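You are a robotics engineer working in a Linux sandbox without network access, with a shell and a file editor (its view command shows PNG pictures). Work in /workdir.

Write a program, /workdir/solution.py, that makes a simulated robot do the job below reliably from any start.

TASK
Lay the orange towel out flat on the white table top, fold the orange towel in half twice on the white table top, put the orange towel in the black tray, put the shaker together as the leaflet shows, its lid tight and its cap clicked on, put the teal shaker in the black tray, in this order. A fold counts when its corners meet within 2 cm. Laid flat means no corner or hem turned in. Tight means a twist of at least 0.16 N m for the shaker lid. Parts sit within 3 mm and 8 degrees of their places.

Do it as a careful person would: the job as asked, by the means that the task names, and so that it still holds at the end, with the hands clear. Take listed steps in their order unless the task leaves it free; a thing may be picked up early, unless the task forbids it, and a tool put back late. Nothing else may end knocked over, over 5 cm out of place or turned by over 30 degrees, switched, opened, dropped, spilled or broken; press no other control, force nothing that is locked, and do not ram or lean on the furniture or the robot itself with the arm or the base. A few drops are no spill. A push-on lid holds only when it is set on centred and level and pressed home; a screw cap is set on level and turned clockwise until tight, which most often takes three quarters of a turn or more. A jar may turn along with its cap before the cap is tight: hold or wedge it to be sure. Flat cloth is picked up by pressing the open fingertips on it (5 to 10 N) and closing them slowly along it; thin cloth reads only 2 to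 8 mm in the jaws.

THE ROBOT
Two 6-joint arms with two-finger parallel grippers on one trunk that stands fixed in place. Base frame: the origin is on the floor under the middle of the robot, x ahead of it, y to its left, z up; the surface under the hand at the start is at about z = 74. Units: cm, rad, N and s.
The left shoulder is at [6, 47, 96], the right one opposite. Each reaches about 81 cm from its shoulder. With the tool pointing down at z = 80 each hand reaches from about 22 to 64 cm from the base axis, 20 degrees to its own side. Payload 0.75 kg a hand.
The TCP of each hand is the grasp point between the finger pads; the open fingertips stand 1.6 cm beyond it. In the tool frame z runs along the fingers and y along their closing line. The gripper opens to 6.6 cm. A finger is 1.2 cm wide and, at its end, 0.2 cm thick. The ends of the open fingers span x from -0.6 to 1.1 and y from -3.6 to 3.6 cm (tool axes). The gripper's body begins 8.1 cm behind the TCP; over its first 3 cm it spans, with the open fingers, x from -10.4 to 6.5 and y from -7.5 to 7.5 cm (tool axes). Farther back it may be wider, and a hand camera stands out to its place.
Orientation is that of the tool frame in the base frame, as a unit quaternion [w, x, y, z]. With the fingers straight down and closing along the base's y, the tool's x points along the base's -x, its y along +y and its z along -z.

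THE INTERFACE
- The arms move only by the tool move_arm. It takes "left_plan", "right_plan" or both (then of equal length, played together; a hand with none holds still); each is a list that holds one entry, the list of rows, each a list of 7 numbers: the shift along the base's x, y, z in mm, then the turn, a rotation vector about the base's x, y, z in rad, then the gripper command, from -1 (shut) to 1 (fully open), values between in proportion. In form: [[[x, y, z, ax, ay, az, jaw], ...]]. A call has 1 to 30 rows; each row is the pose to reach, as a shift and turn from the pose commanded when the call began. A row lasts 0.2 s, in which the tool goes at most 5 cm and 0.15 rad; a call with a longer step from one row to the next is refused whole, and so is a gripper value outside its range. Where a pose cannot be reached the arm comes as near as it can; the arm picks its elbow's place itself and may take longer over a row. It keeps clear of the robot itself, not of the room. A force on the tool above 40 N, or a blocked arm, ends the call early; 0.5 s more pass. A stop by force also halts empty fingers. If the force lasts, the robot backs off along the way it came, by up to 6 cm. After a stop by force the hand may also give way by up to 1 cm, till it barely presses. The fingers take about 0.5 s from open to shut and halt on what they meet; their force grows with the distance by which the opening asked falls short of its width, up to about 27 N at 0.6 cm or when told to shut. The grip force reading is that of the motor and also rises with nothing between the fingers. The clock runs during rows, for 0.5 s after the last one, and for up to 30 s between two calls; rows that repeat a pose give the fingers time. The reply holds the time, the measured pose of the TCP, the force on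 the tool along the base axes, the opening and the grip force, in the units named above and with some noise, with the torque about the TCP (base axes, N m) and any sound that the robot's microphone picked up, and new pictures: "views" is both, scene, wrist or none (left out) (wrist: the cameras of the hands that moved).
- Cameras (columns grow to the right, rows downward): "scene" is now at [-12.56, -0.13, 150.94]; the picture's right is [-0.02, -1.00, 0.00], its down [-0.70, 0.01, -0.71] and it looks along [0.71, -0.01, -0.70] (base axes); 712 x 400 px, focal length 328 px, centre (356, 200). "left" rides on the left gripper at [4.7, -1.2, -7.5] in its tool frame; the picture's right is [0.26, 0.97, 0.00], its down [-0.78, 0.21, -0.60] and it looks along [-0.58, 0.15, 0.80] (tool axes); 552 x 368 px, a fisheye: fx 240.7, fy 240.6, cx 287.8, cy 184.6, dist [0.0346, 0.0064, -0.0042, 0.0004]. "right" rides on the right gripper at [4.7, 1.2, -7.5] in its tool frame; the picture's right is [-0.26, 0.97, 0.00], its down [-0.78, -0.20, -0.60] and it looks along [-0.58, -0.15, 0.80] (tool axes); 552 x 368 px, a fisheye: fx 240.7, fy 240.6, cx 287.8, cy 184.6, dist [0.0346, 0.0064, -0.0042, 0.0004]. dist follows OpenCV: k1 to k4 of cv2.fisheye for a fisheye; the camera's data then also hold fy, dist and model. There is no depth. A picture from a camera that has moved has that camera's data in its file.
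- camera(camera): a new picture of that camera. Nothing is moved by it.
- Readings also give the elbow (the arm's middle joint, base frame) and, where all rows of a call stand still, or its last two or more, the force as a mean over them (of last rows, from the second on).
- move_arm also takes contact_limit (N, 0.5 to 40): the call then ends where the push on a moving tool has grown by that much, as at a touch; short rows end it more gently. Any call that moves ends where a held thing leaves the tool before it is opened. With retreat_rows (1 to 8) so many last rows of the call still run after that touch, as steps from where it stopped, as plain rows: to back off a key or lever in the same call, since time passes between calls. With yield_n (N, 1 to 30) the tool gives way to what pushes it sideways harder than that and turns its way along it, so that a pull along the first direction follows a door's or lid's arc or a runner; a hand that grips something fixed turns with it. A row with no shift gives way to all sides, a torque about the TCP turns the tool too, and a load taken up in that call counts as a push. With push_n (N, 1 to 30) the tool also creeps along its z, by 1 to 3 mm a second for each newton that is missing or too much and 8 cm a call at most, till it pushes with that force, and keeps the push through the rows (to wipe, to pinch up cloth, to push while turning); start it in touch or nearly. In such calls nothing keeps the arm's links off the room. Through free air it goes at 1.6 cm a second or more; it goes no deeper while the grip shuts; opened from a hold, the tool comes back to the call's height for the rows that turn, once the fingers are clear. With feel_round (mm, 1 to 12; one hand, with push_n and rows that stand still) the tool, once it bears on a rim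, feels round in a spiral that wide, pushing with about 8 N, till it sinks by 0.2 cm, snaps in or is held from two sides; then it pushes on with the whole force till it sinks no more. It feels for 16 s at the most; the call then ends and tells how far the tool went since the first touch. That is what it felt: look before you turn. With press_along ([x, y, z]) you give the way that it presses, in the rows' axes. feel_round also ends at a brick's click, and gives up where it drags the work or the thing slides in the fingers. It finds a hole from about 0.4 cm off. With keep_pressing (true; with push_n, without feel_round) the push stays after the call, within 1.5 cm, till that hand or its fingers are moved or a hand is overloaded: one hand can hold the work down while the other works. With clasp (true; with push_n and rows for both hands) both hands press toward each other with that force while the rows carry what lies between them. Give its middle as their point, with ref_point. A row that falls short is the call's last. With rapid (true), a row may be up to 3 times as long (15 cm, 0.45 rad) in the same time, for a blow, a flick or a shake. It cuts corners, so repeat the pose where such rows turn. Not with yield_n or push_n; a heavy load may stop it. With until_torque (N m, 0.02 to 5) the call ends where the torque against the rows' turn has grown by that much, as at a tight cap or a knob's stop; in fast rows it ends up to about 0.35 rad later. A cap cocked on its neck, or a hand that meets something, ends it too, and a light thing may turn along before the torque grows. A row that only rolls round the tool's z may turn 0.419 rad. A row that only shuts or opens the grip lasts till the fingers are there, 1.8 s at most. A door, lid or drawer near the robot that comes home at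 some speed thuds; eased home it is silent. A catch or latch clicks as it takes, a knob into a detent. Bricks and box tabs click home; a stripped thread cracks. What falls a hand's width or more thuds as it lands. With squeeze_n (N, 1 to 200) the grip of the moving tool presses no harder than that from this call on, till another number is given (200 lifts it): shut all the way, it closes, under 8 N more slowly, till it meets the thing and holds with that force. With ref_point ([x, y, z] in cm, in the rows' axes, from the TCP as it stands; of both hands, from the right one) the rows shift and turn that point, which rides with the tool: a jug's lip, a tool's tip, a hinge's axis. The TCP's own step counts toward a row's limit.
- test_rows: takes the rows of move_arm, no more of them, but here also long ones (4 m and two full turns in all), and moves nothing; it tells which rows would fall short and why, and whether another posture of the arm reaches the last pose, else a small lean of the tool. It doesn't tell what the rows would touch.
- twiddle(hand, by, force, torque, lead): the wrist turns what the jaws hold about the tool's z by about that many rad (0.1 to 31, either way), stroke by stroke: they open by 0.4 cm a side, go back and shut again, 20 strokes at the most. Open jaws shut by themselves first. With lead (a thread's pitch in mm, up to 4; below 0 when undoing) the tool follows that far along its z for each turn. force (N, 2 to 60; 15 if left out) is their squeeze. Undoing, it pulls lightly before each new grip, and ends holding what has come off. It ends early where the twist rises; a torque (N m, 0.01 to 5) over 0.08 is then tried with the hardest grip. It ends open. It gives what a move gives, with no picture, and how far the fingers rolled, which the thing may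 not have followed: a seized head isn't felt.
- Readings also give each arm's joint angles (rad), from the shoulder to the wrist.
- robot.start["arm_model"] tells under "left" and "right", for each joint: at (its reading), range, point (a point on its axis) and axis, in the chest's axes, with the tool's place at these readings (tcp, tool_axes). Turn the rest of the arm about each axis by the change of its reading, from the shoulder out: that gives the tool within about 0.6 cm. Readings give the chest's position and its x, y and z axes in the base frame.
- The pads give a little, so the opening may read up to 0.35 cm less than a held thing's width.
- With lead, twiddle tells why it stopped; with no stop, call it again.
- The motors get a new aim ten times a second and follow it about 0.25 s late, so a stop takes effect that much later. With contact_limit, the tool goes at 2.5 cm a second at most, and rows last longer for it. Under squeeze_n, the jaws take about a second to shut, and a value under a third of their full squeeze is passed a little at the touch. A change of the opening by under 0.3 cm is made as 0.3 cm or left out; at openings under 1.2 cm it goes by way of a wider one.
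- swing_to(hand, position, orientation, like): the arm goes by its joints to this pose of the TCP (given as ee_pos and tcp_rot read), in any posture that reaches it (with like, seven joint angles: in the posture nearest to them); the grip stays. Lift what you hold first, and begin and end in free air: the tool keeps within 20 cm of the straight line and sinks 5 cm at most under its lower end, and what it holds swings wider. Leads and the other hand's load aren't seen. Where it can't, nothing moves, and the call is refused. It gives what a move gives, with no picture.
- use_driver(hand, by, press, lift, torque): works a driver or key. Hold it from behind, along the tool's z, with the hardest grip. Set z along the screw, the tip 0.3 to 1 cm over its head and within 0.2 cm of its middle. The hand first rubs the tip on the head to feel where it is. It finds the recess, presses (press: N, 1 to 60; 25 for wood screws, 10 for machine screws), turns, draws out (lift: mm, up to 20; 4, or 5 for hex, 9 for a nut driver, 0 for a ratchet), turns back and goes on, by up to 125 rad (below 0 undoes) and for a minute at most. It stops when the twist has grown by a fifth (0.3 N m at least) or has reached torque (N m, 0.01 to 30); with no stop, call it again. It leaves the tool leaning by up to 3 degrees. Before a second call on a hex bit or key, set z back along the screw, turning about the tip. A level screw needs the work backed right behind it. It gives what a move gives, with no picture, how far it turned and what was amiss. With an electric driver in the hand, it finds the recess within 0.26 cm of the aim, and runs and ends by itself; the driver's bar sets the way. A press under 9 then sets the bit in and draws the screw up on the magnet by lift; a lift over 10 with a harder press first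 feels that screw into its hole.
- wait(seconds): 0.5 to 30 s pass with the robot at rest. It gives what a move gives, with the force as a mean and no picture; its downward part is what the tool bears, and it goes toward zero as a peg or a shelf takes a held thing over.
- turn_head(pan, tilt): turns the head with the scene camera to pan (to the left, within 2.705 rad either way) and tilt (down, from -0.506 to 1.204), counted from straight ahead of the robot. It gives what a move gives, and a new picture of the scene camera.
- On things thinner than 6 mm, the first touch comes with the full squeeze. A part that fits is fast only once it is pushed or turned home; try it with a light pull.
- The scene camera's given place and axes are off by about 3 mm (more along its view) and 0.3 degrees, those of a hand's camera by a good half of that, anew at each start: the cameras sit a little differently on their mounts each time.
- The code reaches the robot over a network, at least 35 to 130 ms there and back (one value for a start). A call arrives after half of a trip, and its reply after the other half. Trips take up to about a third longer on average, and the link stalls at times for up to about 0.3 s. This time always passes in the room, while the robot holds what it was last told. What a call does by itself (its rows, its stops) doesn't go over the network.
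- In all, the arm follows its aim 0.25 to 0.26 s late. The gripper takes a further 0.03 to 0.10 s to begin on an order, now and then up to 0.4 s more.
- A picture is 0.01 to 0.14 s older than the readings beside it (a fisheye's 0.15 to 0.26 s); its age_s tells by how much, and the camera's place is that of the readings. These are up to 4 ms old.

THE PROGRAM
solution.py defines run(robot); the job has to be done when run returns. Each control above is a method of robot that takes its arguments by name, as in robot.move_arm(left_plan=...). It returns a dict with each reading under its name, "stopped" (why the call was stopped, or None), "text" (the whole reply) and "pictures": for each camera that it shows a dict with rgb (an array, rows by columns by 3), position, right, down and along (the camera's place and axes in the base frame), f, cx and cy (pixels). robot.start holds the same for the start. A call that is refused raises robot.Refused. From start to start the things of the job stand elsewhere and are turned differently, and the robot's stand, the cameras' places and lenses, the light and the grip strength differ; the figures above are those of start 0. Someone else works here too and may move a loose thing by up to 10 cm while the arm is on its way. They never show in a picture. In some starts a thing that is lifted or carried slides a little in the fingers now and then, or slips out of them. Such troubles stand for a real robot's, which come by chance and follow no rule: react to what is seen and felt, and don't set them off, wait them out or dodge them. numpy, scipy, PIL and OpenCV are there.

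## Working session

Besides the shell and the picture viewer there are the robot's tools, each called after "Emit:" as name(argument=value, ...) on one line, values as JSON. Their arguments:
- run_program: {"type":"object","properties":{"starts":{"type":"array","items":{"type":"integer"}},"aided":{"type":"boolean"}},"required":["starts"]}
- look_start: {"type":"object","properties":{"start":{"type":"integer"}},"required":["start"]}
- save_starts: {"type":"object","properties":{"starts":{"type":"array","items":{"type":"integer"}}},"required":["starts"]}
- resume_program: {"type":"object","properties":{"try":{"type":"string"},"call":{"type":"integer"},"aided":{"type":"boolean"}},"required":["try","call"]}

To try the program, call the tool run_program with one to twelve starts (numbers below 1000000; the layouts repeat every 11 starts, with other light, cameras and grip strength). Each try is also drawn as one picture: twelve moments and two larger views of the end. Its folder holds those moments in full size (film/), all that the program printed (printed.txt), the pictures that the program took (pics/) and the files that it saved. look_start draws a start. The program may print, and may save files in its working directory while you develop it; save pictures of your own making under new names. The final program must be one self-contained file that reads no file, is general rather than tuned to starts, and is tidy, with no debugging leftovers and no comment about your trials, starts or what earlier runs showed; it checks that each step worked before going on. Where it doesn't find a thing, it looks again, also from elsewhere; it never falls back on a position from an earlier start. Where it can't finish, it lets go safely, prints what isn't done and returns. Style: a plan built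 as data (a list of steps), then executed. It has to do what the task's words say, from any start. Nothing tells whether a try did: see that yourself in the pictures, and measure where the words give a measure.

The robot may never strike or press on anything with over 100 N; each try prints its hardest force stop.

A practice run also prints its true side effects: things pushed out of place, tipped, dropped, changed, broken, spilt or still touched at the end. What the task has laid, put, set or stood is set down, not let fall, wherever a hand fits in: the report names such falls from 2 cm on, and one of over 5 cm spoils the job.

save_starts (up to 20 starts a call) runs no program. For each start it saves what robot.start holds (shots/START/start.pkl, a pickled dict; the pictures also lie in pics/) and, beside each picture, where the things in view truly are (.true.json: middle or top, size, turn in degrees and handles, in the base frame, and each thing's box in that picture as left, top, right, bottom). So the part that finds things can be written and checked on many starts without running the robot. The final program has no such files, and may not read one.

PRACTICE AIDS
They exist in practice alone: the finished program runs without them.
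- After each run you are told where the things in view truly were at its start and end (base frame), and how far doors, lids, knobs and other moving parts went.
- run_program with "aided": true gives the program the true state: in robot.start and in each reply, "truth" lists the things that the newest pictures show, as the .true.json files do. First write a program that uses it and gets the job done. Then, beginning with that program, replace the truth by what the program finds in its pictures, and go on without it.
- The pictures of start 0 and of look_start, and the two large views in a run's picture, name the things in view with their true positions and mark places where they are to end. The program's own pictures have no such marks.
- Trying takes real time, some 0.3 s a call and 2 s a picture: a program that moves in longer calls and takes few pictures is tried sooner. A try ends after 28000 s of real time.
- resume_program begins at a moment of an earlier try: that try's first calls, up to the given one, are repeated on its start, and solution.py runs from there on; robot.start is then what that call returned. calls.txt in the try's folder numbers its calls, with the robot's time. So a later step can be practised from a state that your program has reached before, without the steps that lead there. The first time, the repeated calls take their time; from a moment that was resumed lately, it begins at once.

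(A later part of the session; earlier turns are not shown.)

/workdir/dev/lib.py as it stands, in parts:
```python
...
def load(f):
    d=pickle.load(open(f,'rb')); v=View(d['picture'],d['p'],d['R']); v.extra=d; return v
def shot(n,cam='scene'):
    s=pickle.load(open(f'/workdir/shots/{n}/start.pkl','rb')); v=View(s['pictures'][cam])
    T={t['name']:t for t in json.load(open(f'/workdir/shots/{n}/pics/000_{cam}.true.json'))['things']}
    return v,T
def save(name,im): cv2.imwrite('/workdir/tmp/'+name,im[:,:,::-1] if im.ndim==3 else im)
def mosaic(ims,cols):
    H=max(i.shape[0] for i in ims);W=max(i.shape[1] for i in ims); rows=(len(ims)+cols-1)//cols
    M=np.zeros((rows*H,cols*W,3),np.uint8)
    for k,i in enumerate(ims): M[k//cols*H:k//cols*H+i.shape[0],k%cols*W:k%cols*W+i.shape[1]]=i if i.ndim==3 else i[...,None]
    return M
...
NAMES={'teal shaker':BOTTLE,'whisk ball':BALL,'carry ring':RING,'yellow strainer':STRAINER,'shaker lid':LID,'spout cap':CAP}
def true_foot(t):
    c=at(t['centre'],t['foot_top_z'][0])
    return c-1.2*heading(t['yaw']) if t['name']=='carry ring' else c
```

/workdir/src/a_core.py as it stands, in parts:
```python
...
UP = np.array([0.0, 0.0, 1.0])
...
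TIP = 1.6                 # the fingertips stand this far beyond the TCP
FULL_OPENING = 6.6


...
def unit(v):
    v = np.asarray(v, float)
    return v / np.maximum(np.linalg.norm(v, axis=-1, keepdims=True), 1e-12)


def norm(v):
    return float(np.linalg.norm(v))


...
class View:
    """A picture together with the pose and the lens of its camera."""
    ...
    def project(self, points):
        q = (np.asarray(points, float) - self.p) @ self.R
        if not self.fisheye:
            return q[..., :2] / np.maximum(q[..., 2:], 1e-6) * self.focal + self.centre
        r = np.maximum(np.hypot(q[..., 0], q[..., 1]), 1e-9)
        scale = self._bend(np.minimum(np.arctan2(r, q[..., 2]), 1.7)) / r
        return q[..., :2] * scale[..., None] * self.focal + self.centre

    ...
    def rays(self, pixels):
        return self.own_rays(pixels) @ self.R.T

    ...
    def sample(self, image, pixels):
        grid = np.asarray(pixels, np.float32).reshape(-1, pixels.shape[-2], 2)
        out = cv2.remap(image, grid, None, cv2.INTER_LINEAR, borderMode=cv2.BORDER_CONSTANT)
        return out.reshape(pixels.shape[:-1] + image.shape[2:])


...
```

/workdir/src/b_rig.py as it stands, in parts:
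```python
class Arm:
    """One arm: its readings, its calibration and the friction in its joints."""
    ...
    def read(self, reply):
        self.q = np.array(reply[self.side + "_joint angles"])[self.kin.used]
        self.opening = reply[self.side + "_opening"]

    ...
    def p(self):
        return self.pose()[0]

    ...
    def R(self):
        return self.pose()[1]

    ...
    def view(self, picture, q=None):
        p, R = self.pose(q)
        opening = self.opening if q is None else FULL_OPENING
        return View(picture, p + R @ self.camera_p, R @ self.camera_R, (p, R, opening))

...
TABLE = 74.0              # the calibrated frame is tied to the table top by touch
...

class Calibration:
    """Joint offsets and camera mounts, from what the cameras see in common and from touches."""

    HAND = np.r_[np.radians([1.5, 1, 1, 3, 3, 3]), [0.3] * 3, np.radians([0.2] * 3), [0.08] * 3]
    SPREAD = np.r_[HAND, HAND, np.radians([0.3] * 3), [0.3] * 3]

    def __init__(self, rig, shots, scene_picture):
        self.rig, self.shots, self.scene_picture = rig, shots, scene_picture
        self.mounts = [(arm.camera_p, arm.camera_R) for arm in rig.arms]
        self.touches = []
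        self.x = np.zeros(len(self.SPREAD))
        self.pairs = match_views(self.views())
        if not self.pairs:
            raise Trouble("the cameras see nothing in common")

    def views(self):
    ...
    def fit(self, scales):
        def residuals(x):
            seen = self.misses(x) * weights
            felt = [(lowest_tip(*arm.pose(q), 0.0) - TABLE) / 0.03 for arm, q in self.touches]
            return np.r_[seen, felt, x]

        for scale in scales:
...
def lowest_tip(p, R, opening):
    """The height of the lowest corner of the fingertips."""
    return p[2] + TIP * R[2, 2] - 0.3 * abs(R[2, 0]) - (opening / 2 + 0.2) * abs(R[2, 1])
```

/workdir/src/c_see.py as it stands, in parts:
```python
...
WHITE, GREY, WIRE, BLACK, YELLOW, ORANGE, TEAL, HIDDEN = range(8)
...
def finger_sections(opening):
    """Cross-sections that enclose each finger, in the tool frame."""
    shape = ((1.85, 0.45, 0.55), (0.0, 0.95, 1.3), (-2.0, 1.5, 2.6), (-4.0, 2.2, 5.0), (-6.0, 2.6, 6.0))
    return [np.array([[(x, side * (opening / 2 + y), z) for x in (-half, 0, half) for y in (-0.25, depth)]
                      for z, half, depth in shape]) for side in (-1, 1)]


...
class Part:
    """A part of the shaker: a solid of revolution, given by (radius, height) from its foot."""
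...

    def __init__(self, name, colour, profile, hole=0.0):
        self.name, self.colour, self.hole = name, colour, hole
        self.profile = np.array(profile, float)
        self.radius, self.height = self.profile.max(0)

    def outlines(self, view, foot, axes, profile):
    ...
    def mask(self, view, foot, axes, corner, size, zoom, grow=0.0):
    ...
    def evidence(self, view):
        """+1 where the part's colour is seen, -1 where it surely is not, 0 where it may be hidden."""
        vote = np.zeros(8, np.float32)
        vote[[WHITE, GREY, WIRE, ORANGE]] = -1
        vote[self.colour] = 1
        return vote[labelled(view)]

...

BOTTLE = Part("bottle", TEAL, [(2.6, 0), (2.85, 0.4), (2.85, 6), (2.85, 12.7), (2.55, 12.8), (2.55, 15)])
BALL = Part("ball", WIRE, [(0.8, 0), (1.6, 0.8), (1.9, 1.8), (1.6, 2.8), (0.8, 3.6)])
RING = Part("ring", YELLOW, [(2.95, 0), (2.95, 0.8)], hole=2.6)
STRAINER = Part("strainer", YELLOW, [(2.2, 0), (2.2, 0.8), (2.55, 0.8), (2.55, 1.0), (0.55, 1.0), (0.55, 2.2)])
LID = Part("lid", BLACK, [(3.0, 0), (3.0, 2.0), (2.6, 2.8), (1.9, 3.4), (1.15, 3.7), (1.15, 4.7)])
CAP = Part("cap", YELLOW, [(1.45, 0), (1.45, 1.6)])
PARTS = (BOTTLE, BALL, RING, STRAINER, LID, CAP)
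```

View /workdir/tmp/m.png

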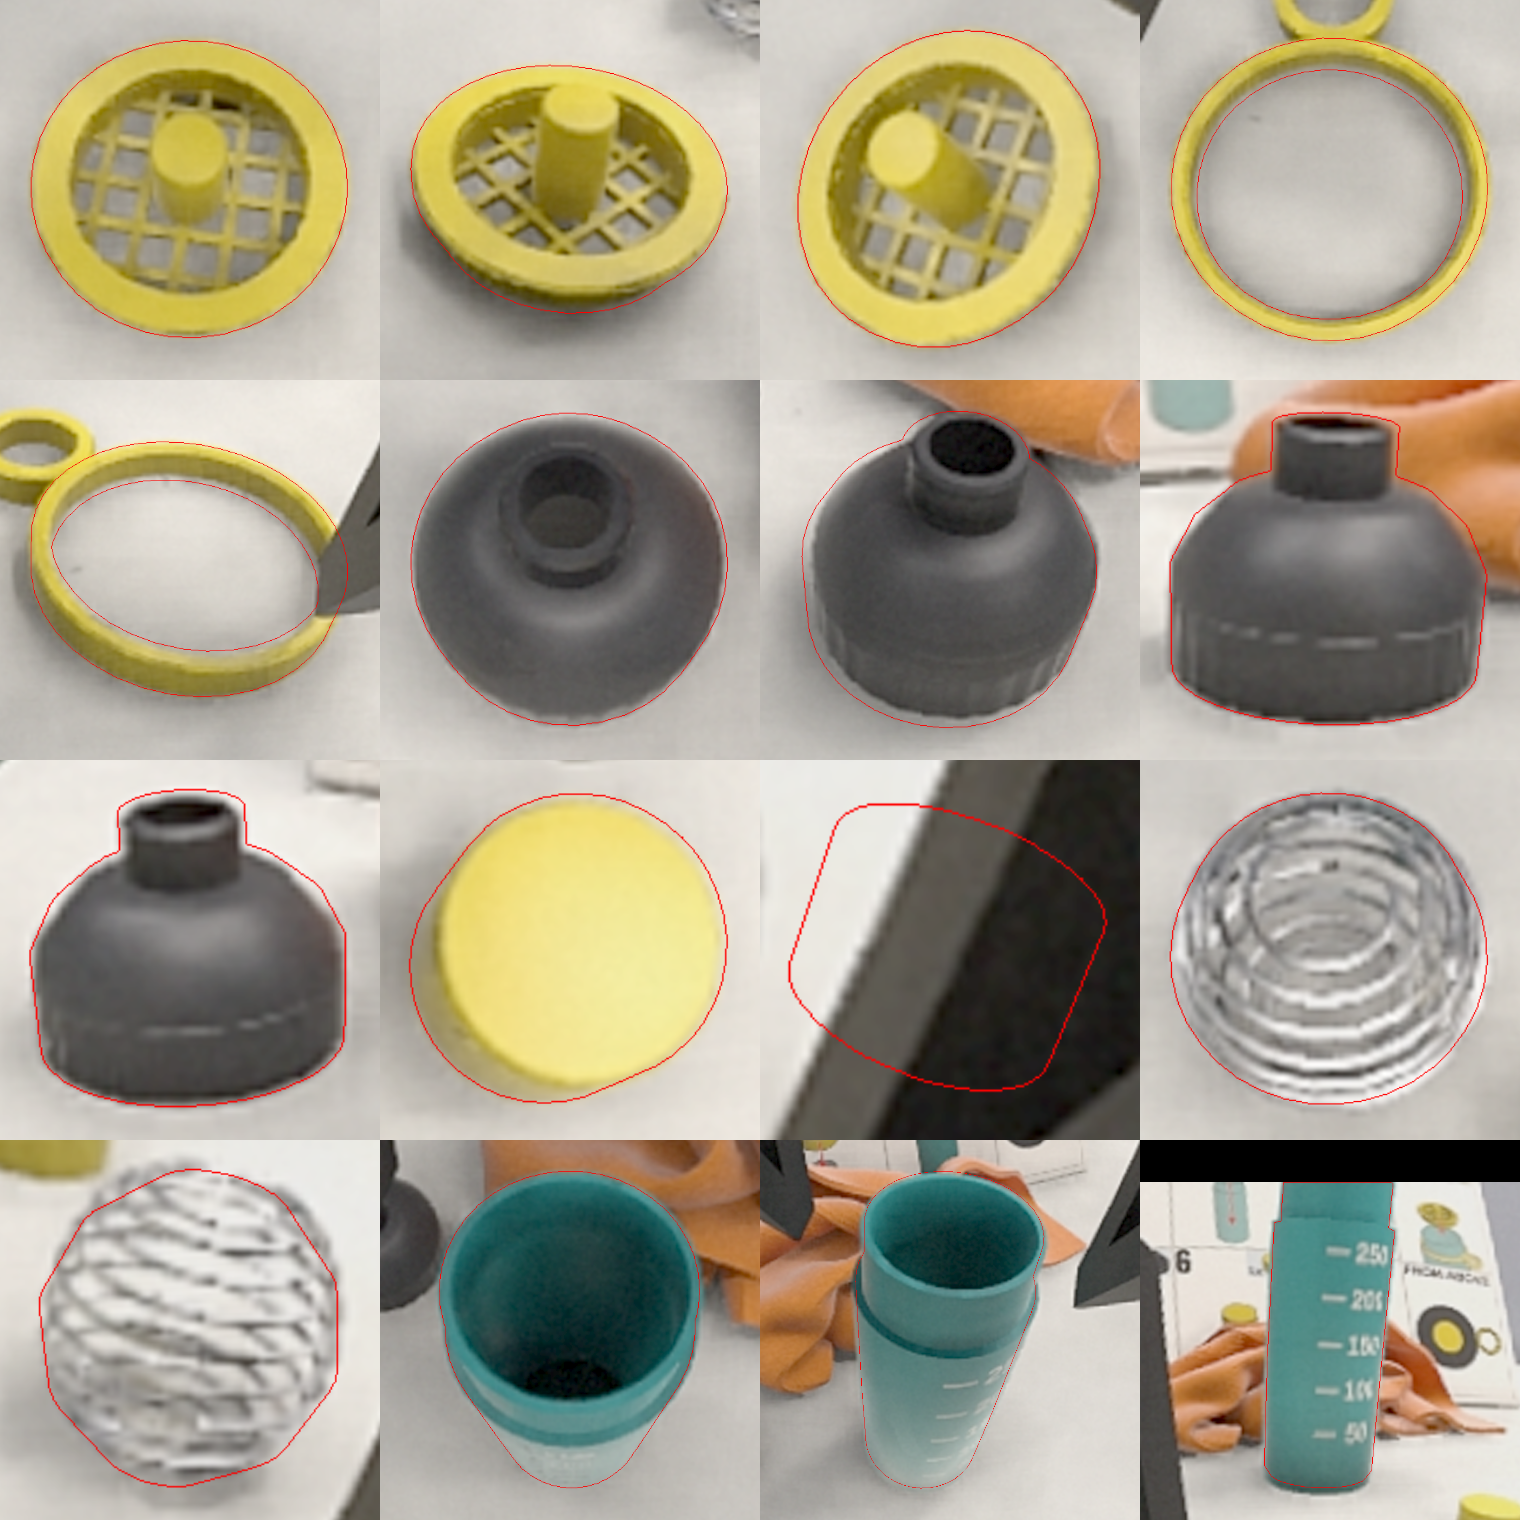

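```bash
cd /workdir && python3 - <<'E'
s=open('/workdir/src/c_see.py').read()
s=s.replace("(2.85, 12.7), (2.55, 12.8), (2.55, 15)","(2.85, 12.6), (2.52, 12.7), (2.52, 15)").replace("hole=2.6)","hole=2.68)")
s=s.replace("[(3.0, 0), (3.0, 2.0), (2.6, 2.8), (1.9, 3.4), (1.15, 3.7), (1.15, 4.7)]","[(2.96, 0), (2.92, 2.0), (2.5, 2.8), (1.8, 3.35), (1.05, 3.65), (1.05, 4.7)]").replace("[(1.45, 0), (1.45, 1.6)]","[(1.42, 0), (1.42, 1.6)]")
s=s.replace("[(2.2, 0), (2.2, 0.8), (2.55, 0.8)","[(2.1, 0), (2.1, 0.8), (2.55, 0.8)")
open('/workdir/src/c_see.py','w').write(s)
E
cat > tmp/a.py <<'E'
exec(open('/workdir/dev/lib.py').read())
ims=[]
for n in range(20):
  s=pickle.load(open(f'/workdir/shots/{n}/start.pkl','rb'))
  for side in ('left','right'):
    a=Arm(side,s); v=View(s['pictures'][side],a.camera_p,a.camera_R)
    if n<3: print(side,a.camera_p,a.camera_R[:,2],v.centre,v.focal)
    if n<5:
      for sg in (-1,1):
        px=v.project(np.array([0,sg*3.3,1.6])); z=6
        M=np.array([[-z,0,120+px[0]*z],[0,-z,120+px[1]*z]]); im=cv2.warpAffine((255*(v.rgb/255.)**.5).astype(np.uint8),M,(240,240),flags=cv2.INTER_CUBIC)
        for P in ([0,3.3,1.6],[.2,3.3,1.6],[-.2,3.3,1.6],[.2,3.5,1.6],[0.4,3.3,.6],[-.4,3.3,.6]):
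            q=v.project(np.array(P)*[1,sg,1]); cv2.circle(im,tuple(int(t) for t in M@np.r_[q,1]),2,(255,0,0),-1)
        ims.append(im)
save('m.png',mosaic(ims,4))
E
python3 tmp/a.py
```

```text
left [ 4.86 -1.27 -7.57] [-0.58  0.15  0.8 ] [287.3 184.1] [240.7 240.6]
right [ 4.73  1.3  -7.52] [-0.58 -0.15  0.8 ] [287.3 184.1] [240.7 240.6]
left [ 4.84 -1.31 -7.59] [-0.58  0.15  0.8 ] [287.3 184.1] [240.7 240.6]
right [ 4.73  1.31 -7.47] [-0.58 -0.15  0.8 ] [287.3 184.1] [240.7 240.6]
left [ 4.83 -1.26 -7.57] [-0.58  0.15  0.8 ] [287.3 184.1] [240.7 240.6]
right [ 4.73  1.3  -7.57] [-0.58 -0.15  0.8 ] [287.3 184.1] [240.7 240.6]
```

View /workdir/tmp/m.png

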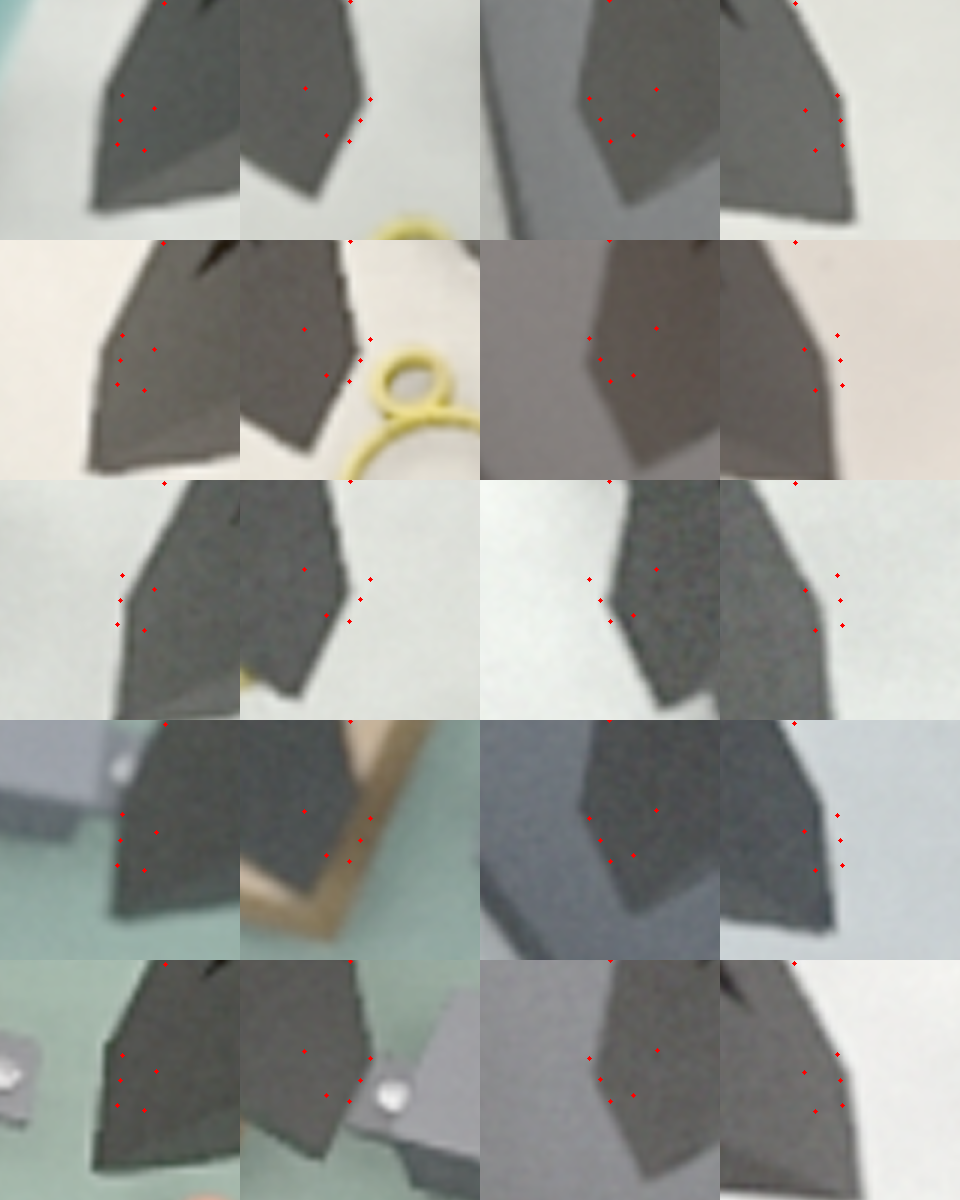

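```bash
cd /workdir && cat > tmp/a.py <<'E'
exec(open('/workdir/dev/lib.py').read())
def tip_pixel(light, view, point):
    guess=view.project(point); way=unit(guess-view.project(point+[-0.6,0.15*np.sign(point[1]),-0.8]))
    steps=np.arange(-9,9,0.2); grid=guess+np.stack(np.meshgrid(steps,steps),-1)
    patch=view.sample(light,grid); low,high=np.percentile(patch,[3,80])
    dark=grid[patch<(low+high)/2]; along=dark@way
    return dark[along>along.max()-0.5].mean(0), high/low
res={}
for n in range(20):
  s=pickle.load(open(f'/workdir/shots/{n}/start.pkl','rb'))
  for side in ('left','right'):
    a=Arm(side,s); v=View(s['pictures'][side],a.camera_p,a.camera_R); out=[]
    for sg in (-1,1):
        px,c=tip_pixel(v.rgb.mean(2).astype(np.float32),v,np.array([.7,sg*3.35,1.6]))
        d=v.rays(px); P=v.p+d*(1.6-v.p[2])/d[2]
        if c>2.2: res.setdefault((side,sg),[]).append(P); out.append(P)
    if len(out)==2: print(n,side,out[0][:2],out[1][:2],(out[1]-out[0])[:2],a.camera_p)
for k,P in res.items(): print(k,len(P),np.median(P,0),np.std(P,0))
E
python3 tmp/a.py
```

```text
0 left [ 0.74 -3.2 ] [0.74 3.38] [-0.    6.58] [ 4.86 -1.27 -7.57]
1 left [ 0.89 -3.21] [0.99 2.89] [0.1 6.1] [ 4.84 -1.31 -7.59]
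1 right [ 0.95 -3.21] [0.94 3.46] [-0.01  6.67] [ 4.73  1.31 -7.47]
2 left [ 0.95 -3.4 ] [0.94 3.44] [-0.01  6.84] [ 4.83 -1.26 -7.57]
2 right [ 1.02 -3.39] [1.03 3.48] [0.01 6.87] [ 4.73  1.3  -7.57]
3 left [ 0.6  -3.34] [0.83 3.21] [0.23 6.54] [ 4.61 -1.14 -7.57]
4 left [ 1.02 -3.75] [0.72 3.33] [-0.29  7.08] [ 4.66 -1.16 -7.58]
4 right [ 0.88 -3.31] [0.92 3.28] [0.04 6.6 ] [ 4.6   1.26 -7.5 ]
5 left [ 0.75 -3.44] [0.73 3.41] [-0.02  6.85] [ 4.62 -1.21 -7.65]
5 right [ 0.8 -3.3] [0.78 3.38] [-0.02  6.68] [ 4.67  1.19 -7.48]
6 right [ 0.39 -3.06] [0.48 3.09] [0.09 6.15] [ 4.74  1.27 -7.51]
7 left [ 1.05 -3.34] [1.05 3.51] [-0.01  6.85] [ 4.85 -1.26 -7.62]
7 right [ 0.77 -3.05] [0.81 3.47] [0.04 6.52] [ 4.67  1.3  -7.51]
8 left [ 1.06 -3.29] [1.02 3.46] [-0.04  6.74] [ 4.86 -1.11 -7.6 ]
8 right [ 0.83 -3.43] [0.86 3.29] [0.03 6.71] [ 4.7   1.33 -7.48]
9 left [ 0.85 -3.34] [0.83 3.5 ] [-0.02  6.83] [ 4.8  -1.34 -7.56]
9 right [ 1.19 -3.41] [1.04 3.55] [-0.15  6.96] [ 4.8   1.35 -7.5 ]
10 left [ 0.56 -3.18] [0.52 3.59] [-0.03  6.78] [ 4.64 -1.12 -7.64]
11 left [ 0.53 -3.42] [0.7  3.01] [0.16 6.43] [ 4.61 -1.29 -7.59]
12 left [ 0.75 -3.33] [1.02 2.9 ] [0.28 6.23] [ 4.6  -1.3  -7.57]
12 right [ 0.98 -3.36] [0.99 3.27] [0.   6.63] [ 4.72  1.2  -7.46]
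13 left [ 1.02 -3.21] [1.01 3.58] [-0.01  6.8 ] [ 4.94 -1.23 -7.65]
13 right [ 0.77 -2.97] [0.79 3.54] [0.03 6.51] [ 4.73  1.35 -7.46]
14 left [ 0.81 -3.33] [0.78 3.43] [-0.04  6.76] [ 4.81 -1.34 -7.61]
14 right [ 1.02 -3.3 ] [1.04 3.41] [0.03 6.72] [ 4.79  1.29 -7.53]
15 left [ 0.86 -3.62] [0.86 3.1 ] [-0.    6.73] [ 4.59 -1.27 -7.56]
16 left [ 0.66 -3.32] [0.66 3.33] [-0.    6.66] [ 4.6  -1.19 -7.56]
16 right [ 0.82 -3.32] [0.85 3.42] [0.04 6.74] [ 4.68  1.2  -7.48]
17 left [ 0.77 -3.54] [1.07 3.06] [0.3 6.6] [ 4.69 -1.38 -7.59]
18 left [ 0.74 -3.32] [0.74 3.26] [-0.    6.58] [ 4.57 -1.32 -7.64]
18 right [ 0.89 -3.31] [0.91 3.26] [0.02 6.57] [ 4.74  1.16 -7.46]
19 left [ 0.58 -3.38] [0.91 3.7 ] [0.33 7.08] [ 4.63 -1.15 -7.58]
19 right [ 0.74 -3.46] [0.76 3.3 ] [0.01 6.76] [ 4.71  1.19 -7.57]
('left', -1) 20 [ 0.79 -3.34  1.6 ] [0.16 0.15 0.  ]
('left', 1) 19 [0.83 3.38 1.6 ] [0.15 0.23 0.  ]
('right', 1) 20 [0.86 3.36 1.6 ] [0.13 0.14 0.  ]
('right', -1) 14 [ 0.85 -3.31  1.6 ] [0.18 0.15 0.  ]
```

```bash
cd /workdir && python3 - <<'E'
s=open('/workdir/src/b_rig.py').read()
s=s.replace('''class Calibration:
''','''def fingertips(arm, pictures):
    """The sharp corners of the open fingers: (place in the tool frame, pixel)."""
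    light = np.max([p["rgb"].mean(2) / np.percentile(p["rgb"], 90) for p in pictures], 0).astype(np.float32)
    view = View(pictures[0], arm.camera_p, arm.camera_R)
    steps = np.arange(-13, 13, 0.2)
    for side in (-1, 1):
        corner = np.array([0.83, side * 3.35, TIP])
        guess = view.project(corner)
        way = unit(guess - view.project(corner + [-0.6, side * 0.15, -0.8]))
        grid = guess + np.stack(np.meshgrid(steps, steps), -1)
        patch = view.sample(light, grid)
        dark = grid[patch < np.percentile(patch, [3, 80]).mean()]
        yield corner, dark[dark @ way > (dark @ way).max() - 0.5].mean(0)


class Calibration:
''')
s=s.replace("np.radians([0.2] * 3), [0.08] * 3]","np.radians([0.2] * 3), [0.12] * 3]")
s=s.replace('''        self.touches = []
''','''        self.touches = []
        self.tips = []
        for arm in rig.arms:
            own = [picture for owner, _, picture in shots if owner is arm]
            self.tips += [(arm, own[0], corner, pixel) for corner, pixel in fingertips(arm, own)]
''')
s=s.replace('''            return np.r_[seen, felt, x]
''','''            tips = [View(picture, arm.camera_p, arm.camera_R).project(corner) - pixel
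                    for arm, picture, corner, pixel in self.tips]
            return np.r_[seen, felt, np.ravel(tips) / 0.6, x]
''')
s=s.replace('''    return p[2] + TIP * R[2, 2] - 0.3 * abs(R[2, 0]) - (opening / 2 + 0.2) * abs(R[2, 1])''','''    return p[2] + TIP * R[2, 2] + min(0.83 * R[2, 0], -0.3 * R[2, 0]) - (opening / 2 + 0.2) * abs(R[2, 1])''')
open('/workdir/src/b_rig.py','w').write(s)
s=open('/workdir/src/c_see.py').read()
s=s.replace("shape = ((1.85, 0.45, 0.55), (0.0, 0.95, 1.3), (-2.0, 1.5, 2.6), (-4.0, 2.2, 5.0), (-6.0, 2.6, 6.0))","shape = ((1.75, 0.7, 0.5), (0.0, 1.1, 1.3), (-2.0, 1.6, 2.6), (-4.0, 2.2, 5.0), (-6.0, 2.6, 6.0))")
s=s.replace("[(x, side * (opening / 2 + y), z) for x in (-half, 0, half) for y in (-0.25, depth)]","[(PAD + x, side * (opening / 2 + y), z) for x in (-half, 0, half) for y in (-0.2, depth)]")
s=s.replace('''    def __init__(self, name, colour, profile, hole=0.0):
        self.name, self.colour, self.hole = name, colour, hole
        self.profile = np.array(profile, float)
        self.radius, self.height = self.profile.max(0)
''','''    def __init__(self, name, colour, profile, width, tips, hole=0.0):
        self.name, self.colour, self.hole = name, colour, hole
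        self.width, self.tips = width, tips       # where it is gripped: how wide, and how far up
        self.profile = np.array(profile, float)
        self.radius, self.height = self.profile.max(0)
''')
i=s.index('BOTTLE = Part')
s=s[:i].rstrip()+'''

    def likely(self, views, grid, allowed):
        """A few places on the table where the views show a patch of the part's colour and size."""
        radius, level = self.profile[np.argmax(self.profile[:, 0] + 0.1 * self.profile[:, 1])]
        level = min(level, self.height - 0.4)
        span = np.arange(-int((radius + 2) / grid.step), int((radius + 2) / grid.step) + 1) * grid.step
        r = np.hypot(span[:, None], span)
        inside = (r < radius + 0.05) & (r > self.hole - 0.15)
        around = (r < self.hole - 0.9) | (r > radius + 0.9) & (r < radius + 2)
        kernel = inside / inside.sum() - 0.8 * around / around.sum()
        score = sum(cv2.filter2D(grid.seen(view, np.maximum(self.evidence(view), 0), TABLE + level), -1, kernel)
                    for view in views) * allowed
        peaks = np.argwhere((score == ndimage.maximum_filter(score, int(3 / grid.step))) & (score > 0.12))
        return [grid.points[i, j] for i, j in sorted(peaks, key=lambda k: -score[tuple(k)])[:4]]

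    def find(self, views, grid, allowed=True):
        """Where the part stands on the table, or None."""
        found = []
        for foot in self.likely(views, grid, allowed):
            def clearness(view):
                match, sight = self.match(view, foot)
                return match * sight ** 2 / norm(view.p - foot)

            best = max(views, key=clearness)
            foot = self.fit(best, foot, reach=2.0 if self.height > 5 else 1.0)[0]
            matches, sights = np.array([self.match(view, foot) for view in views]).T
            weights = sights ** 2 / np.array([norm(view.p - foot) for view in views])
            if sights.max() > 0.55:
                found.append((matches @ weights / weights.sum(), foot))
        score, foot = max(found, key=lambda f: f[0], default=(0.0, None))
        self.score = score
        return foot if score > 0.5 else None


class Grid:
    """Cells on the table top, rows along x and columns along y."""

    def __init__(self, xs, ys, step):
        self.step = step
        self.points = np.stack(np.meshgrid(np.arange(*xs, step), np.arange(*ys, step), TABLE, indexing="ij"),
                               -1)[:, :, 0]

    @classmethod
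    def around(cls, point, reach, step=0.2):
        return cls((point[0] - reach, point[0] + reach), (point[1] - reach, point[1] + reach), step)

    def seen(self, view, image, z=TABLE):
        return view.sample(image.astype(np.float32), view.project(self.points + (z - TABLE) * UP))

    def place(self, cells):
        """The table points of (column, row) pairs, as OpenCV lists them."""
        cells = np.asarray(cells, float)
        return self.points[0, 0] + self.step * np.stack([cells[..., 1], cells[..., 0], 0 * cells[..., 0]], -1)

    def value(self, image, points):
        cells = np.round((np.asarray(points)[..., :2] - self.points[0, 0, :2]) / self.step).astype(int)
        cells = np.clip(cells, 0, np.array(image.shape) - 1)
        return image[cells[..., 0], cells[..., 1]]


def largest(mask):
    count, parts, stats, _ = cv2.connectedComponentsWithStats(mask.astype(np.uint8), connectivity=4)
    return parts == 1 + np.argmax(stats[1:, cv2.CC_STAT_AREA]) if count > 1 else mask > 1


BOTTLE = Part("bottle", TEAL, [(2.6, 0), (2.85, 0.4), (2.85, 6), (2.85, 12.6), (2.52, 12.7), (2.52, 15)],
              width=5.04, tips=13.1)
BALL = Part("ball", WIRE, [(0.8, 0), (1.6, 0.8), (1.9, 1.8), (1.6, 2.8), (0.8, 3.6)], width=3.7, tips=0.8)
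RING = Part("ring", YELLOW, [(2.95, 0), (2.95, 0.8)], width=5.9, tips=0.12, hole=2.68)
STRAINER = Part("strainer", YELLOW, [(2.1, 0), (2.1, 0.8), (2.55, 0.8), (2.55, 1.0), (0.55, 1.0), (0.55, 2.2)],
                width=1.1, tips=1.1)
LID = Part("lid", BLACK, [(2.96, 0), (2.92, 2.0), (2.5, 2.8), (1.8, 3.35), (1.05, 3.65), (1.05, 4.7)],
           width=2.1, tips=3.75)
CAP = Part("cap", YELLOW, [(1.42, 0), (1.42, 1.6)], width=2.85, tips=0.45)
PARTS = (BOTTLE, BALL, RING, STRAINER, LID, CAP)
'''
open('/workdir/src/c_see.py','w').write(s)
s=open('/workdir/src/a_core.py').read()
s=s.replace("FULL_OPENING = 6.6\n","PAD = 0.25                # the middle of the pads lies this far along the tool's x\nFULL_OPENING = 6.6\n")
open('/workdir/src/a_core.py','w').write(s)
E
python3 - <<'E'
import pickle
d=pickle.load(open('/workdir/runs/005_start7/log.pkl','rb')); print(type(d), len(d)); 
x=d[0] if isinstance(d,list) else d
print(x.keys() if isinstance(x,dict) else [type(i) for i in x])
E
cat > tmp/a.py <<'E'
exec(open('/workdir/dev/lib.py').read())
G=Grid((22,70),(-60,40),0.25)
for n in range(20):
    v,T=shot(n); out=f'{n}'; t=time.time()
    for name,part in NAMES.items():
        f=part.find([v],G); out+=f' | {part.name} {part.score:.2f} '+('--' if f is None else '%.1f'%norm(f-true_foot(T[name])))
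    print(out,'%.1fs'%(time.time()-t))
E
python3 tmp/a.py
```

```text
<class 'list'> 118
dict_keys(['stopped', 'text', 'time', 'left_ee_pos', 'left_tcp_rot', 'left_ft_force', 'left_moment', 'left_opening', 'left_grip_force', 'left_joint angles', 'left_elbow', 'right_ee_pos', 'right_tcp_rot', 'right_ft_force', 'right_moment', 'right_opening', 'right_grip_force', 'right_joint angles', 'right_elbow', 'chest position', 'chest axes', 'head pan, tilt', 'truth', 'pictures', 'arm_model'])
0 | bottle 0.67 0.5 | ball 0.81 0.4 | ring 0.35 -- | strainer 0.95 0.3 | lid 0.90 0.5 | cap 0.88 0.3 0.3s
1 | bottle 0.53 2.4 | ball 0.78 20.1 | ring 0.17 -- | strainer 0.88 0.4 | lid 0.84 0.6 | cap 0.83 0.3 0.2s
2 | bottle 0.74 1.5 | ball 0.67 0.3 | ring 0.55 1.2 | strainer 0.95 0.9 | lid 0.74 1.2 | cap 0.93 1.2 0.2s
3 | bottle 0.70 0.5 | ball 0.67 1.1 | ring 0.23 -- | strainer 0.93 0.6 | lid 0.79 0.8 | cap 0.86 0.6 0.2s
4 | bottle 0.62 0.7 | ball 0.76 0.3 | ring 0.15 -- | strainer 0.91 0.1 | lid 0.86 0.2 | cap 0.78 0.3 0.3s
5 | bottle 0.66 0.5 | ball 0.68 47.9 | ring 0.14 -- | strainer 0.92 0.1 | lid 0.87 0.2 | cap 0.81 0.2 0.2s
6 | bottle 0.67 0.5 | ball 0.81 0.6 | ring 0.40 -- | strainer 0.93 0.7 | lid 0.84 1.0 | cap 0.85 0.6 0.2s
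7 | bottle 0.68 1.6 | ball 0.77 0.5 | ring 0.41 -- | strainer 0.94 0.7 | lid 0.79 1.0 | cap 0.89 0.5 0.3s
8 | bottle 0.62 0.3 | ball 0.77 0.4 | ring 0.24 -- | strainer 0.92 0.5 | lid 0.85 0.7 | cap 0.85 0.4 0.2s
9 | bottle 0.70 0.5 | ball 0.78 0.4 | ring 0.27 -- | strainer 0.93 0.3 | lid 0.86 0.3 | cap 0.87 0.2 0.2s
10 | bottle 0.63 0.2 | ball 0.81 0.1 | ring 0.17 -- | strainer 0.91 0.1 | lid 0.66 70.7 | cap 0.82 0.2 0.3s
11 | bottle 0.56 1.4 | ball 0.77 0.6 | ring 0.15 -- | strainer 0.92 0.7 | lid 0.76 0.5 | cap 0.81 0.5 0.2s
12 | bottle 0.70 2.3 | ball 0.67 71.2 | ring 0.59 0.6 | strainer 0.96 0.4 | lid 0.90 0.6 | cap 0.86 0.8 0.2s
13 | bottle 0.65 0.5 | ball 0.70 0.9 | ring 0.15 -- | strainer 0.89 0.5 | lid 0.69 1.2 | cap 0.85 0.4 0.2s
14 | bottle 0.71 0.2 | ball 0.84 0.4 | ring 0.32 -- | strainer 0.93 0.1 | lid 0.83 0.3 | cap 0.81 0.1 0.2s
15 | bottle 0.73 0.8 | ball 0.75 0.3 | ring 0.57 0.6 | strainer 0.95 0.4 | lid 0.91 0.6 | cap 0.88 0.6 0.2s
16 | bottle 0.64 1.4 | ball 0.69 80.2 | ring 0.39 -- | strainer 0.94 0.8 | lid 0.79 0.4 | cap 0.91 0.5 0.3s
17 | bottle 0.69 0.8 | ball 0.78 1.0 | ring 0.39 -- | strainer 0.93 1.0 | lid 0.85 1.3 | cap 0.91 0.8 0.2s
18 | bottle 0.60 2.6 | ball 0.74 0.3 | ring 0.17 -- | strainer 0.88 0.3 | lid 0.68 88.9 | cap 0.90 0.2 0.2s
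19 | bottle 0.70 0.4 | ball 0.80 0.2 | ring 0.16 -- | strainer 0.91 0.2 | lid 0.87 0.2 | cap 0.88 0.1 0.2s
```

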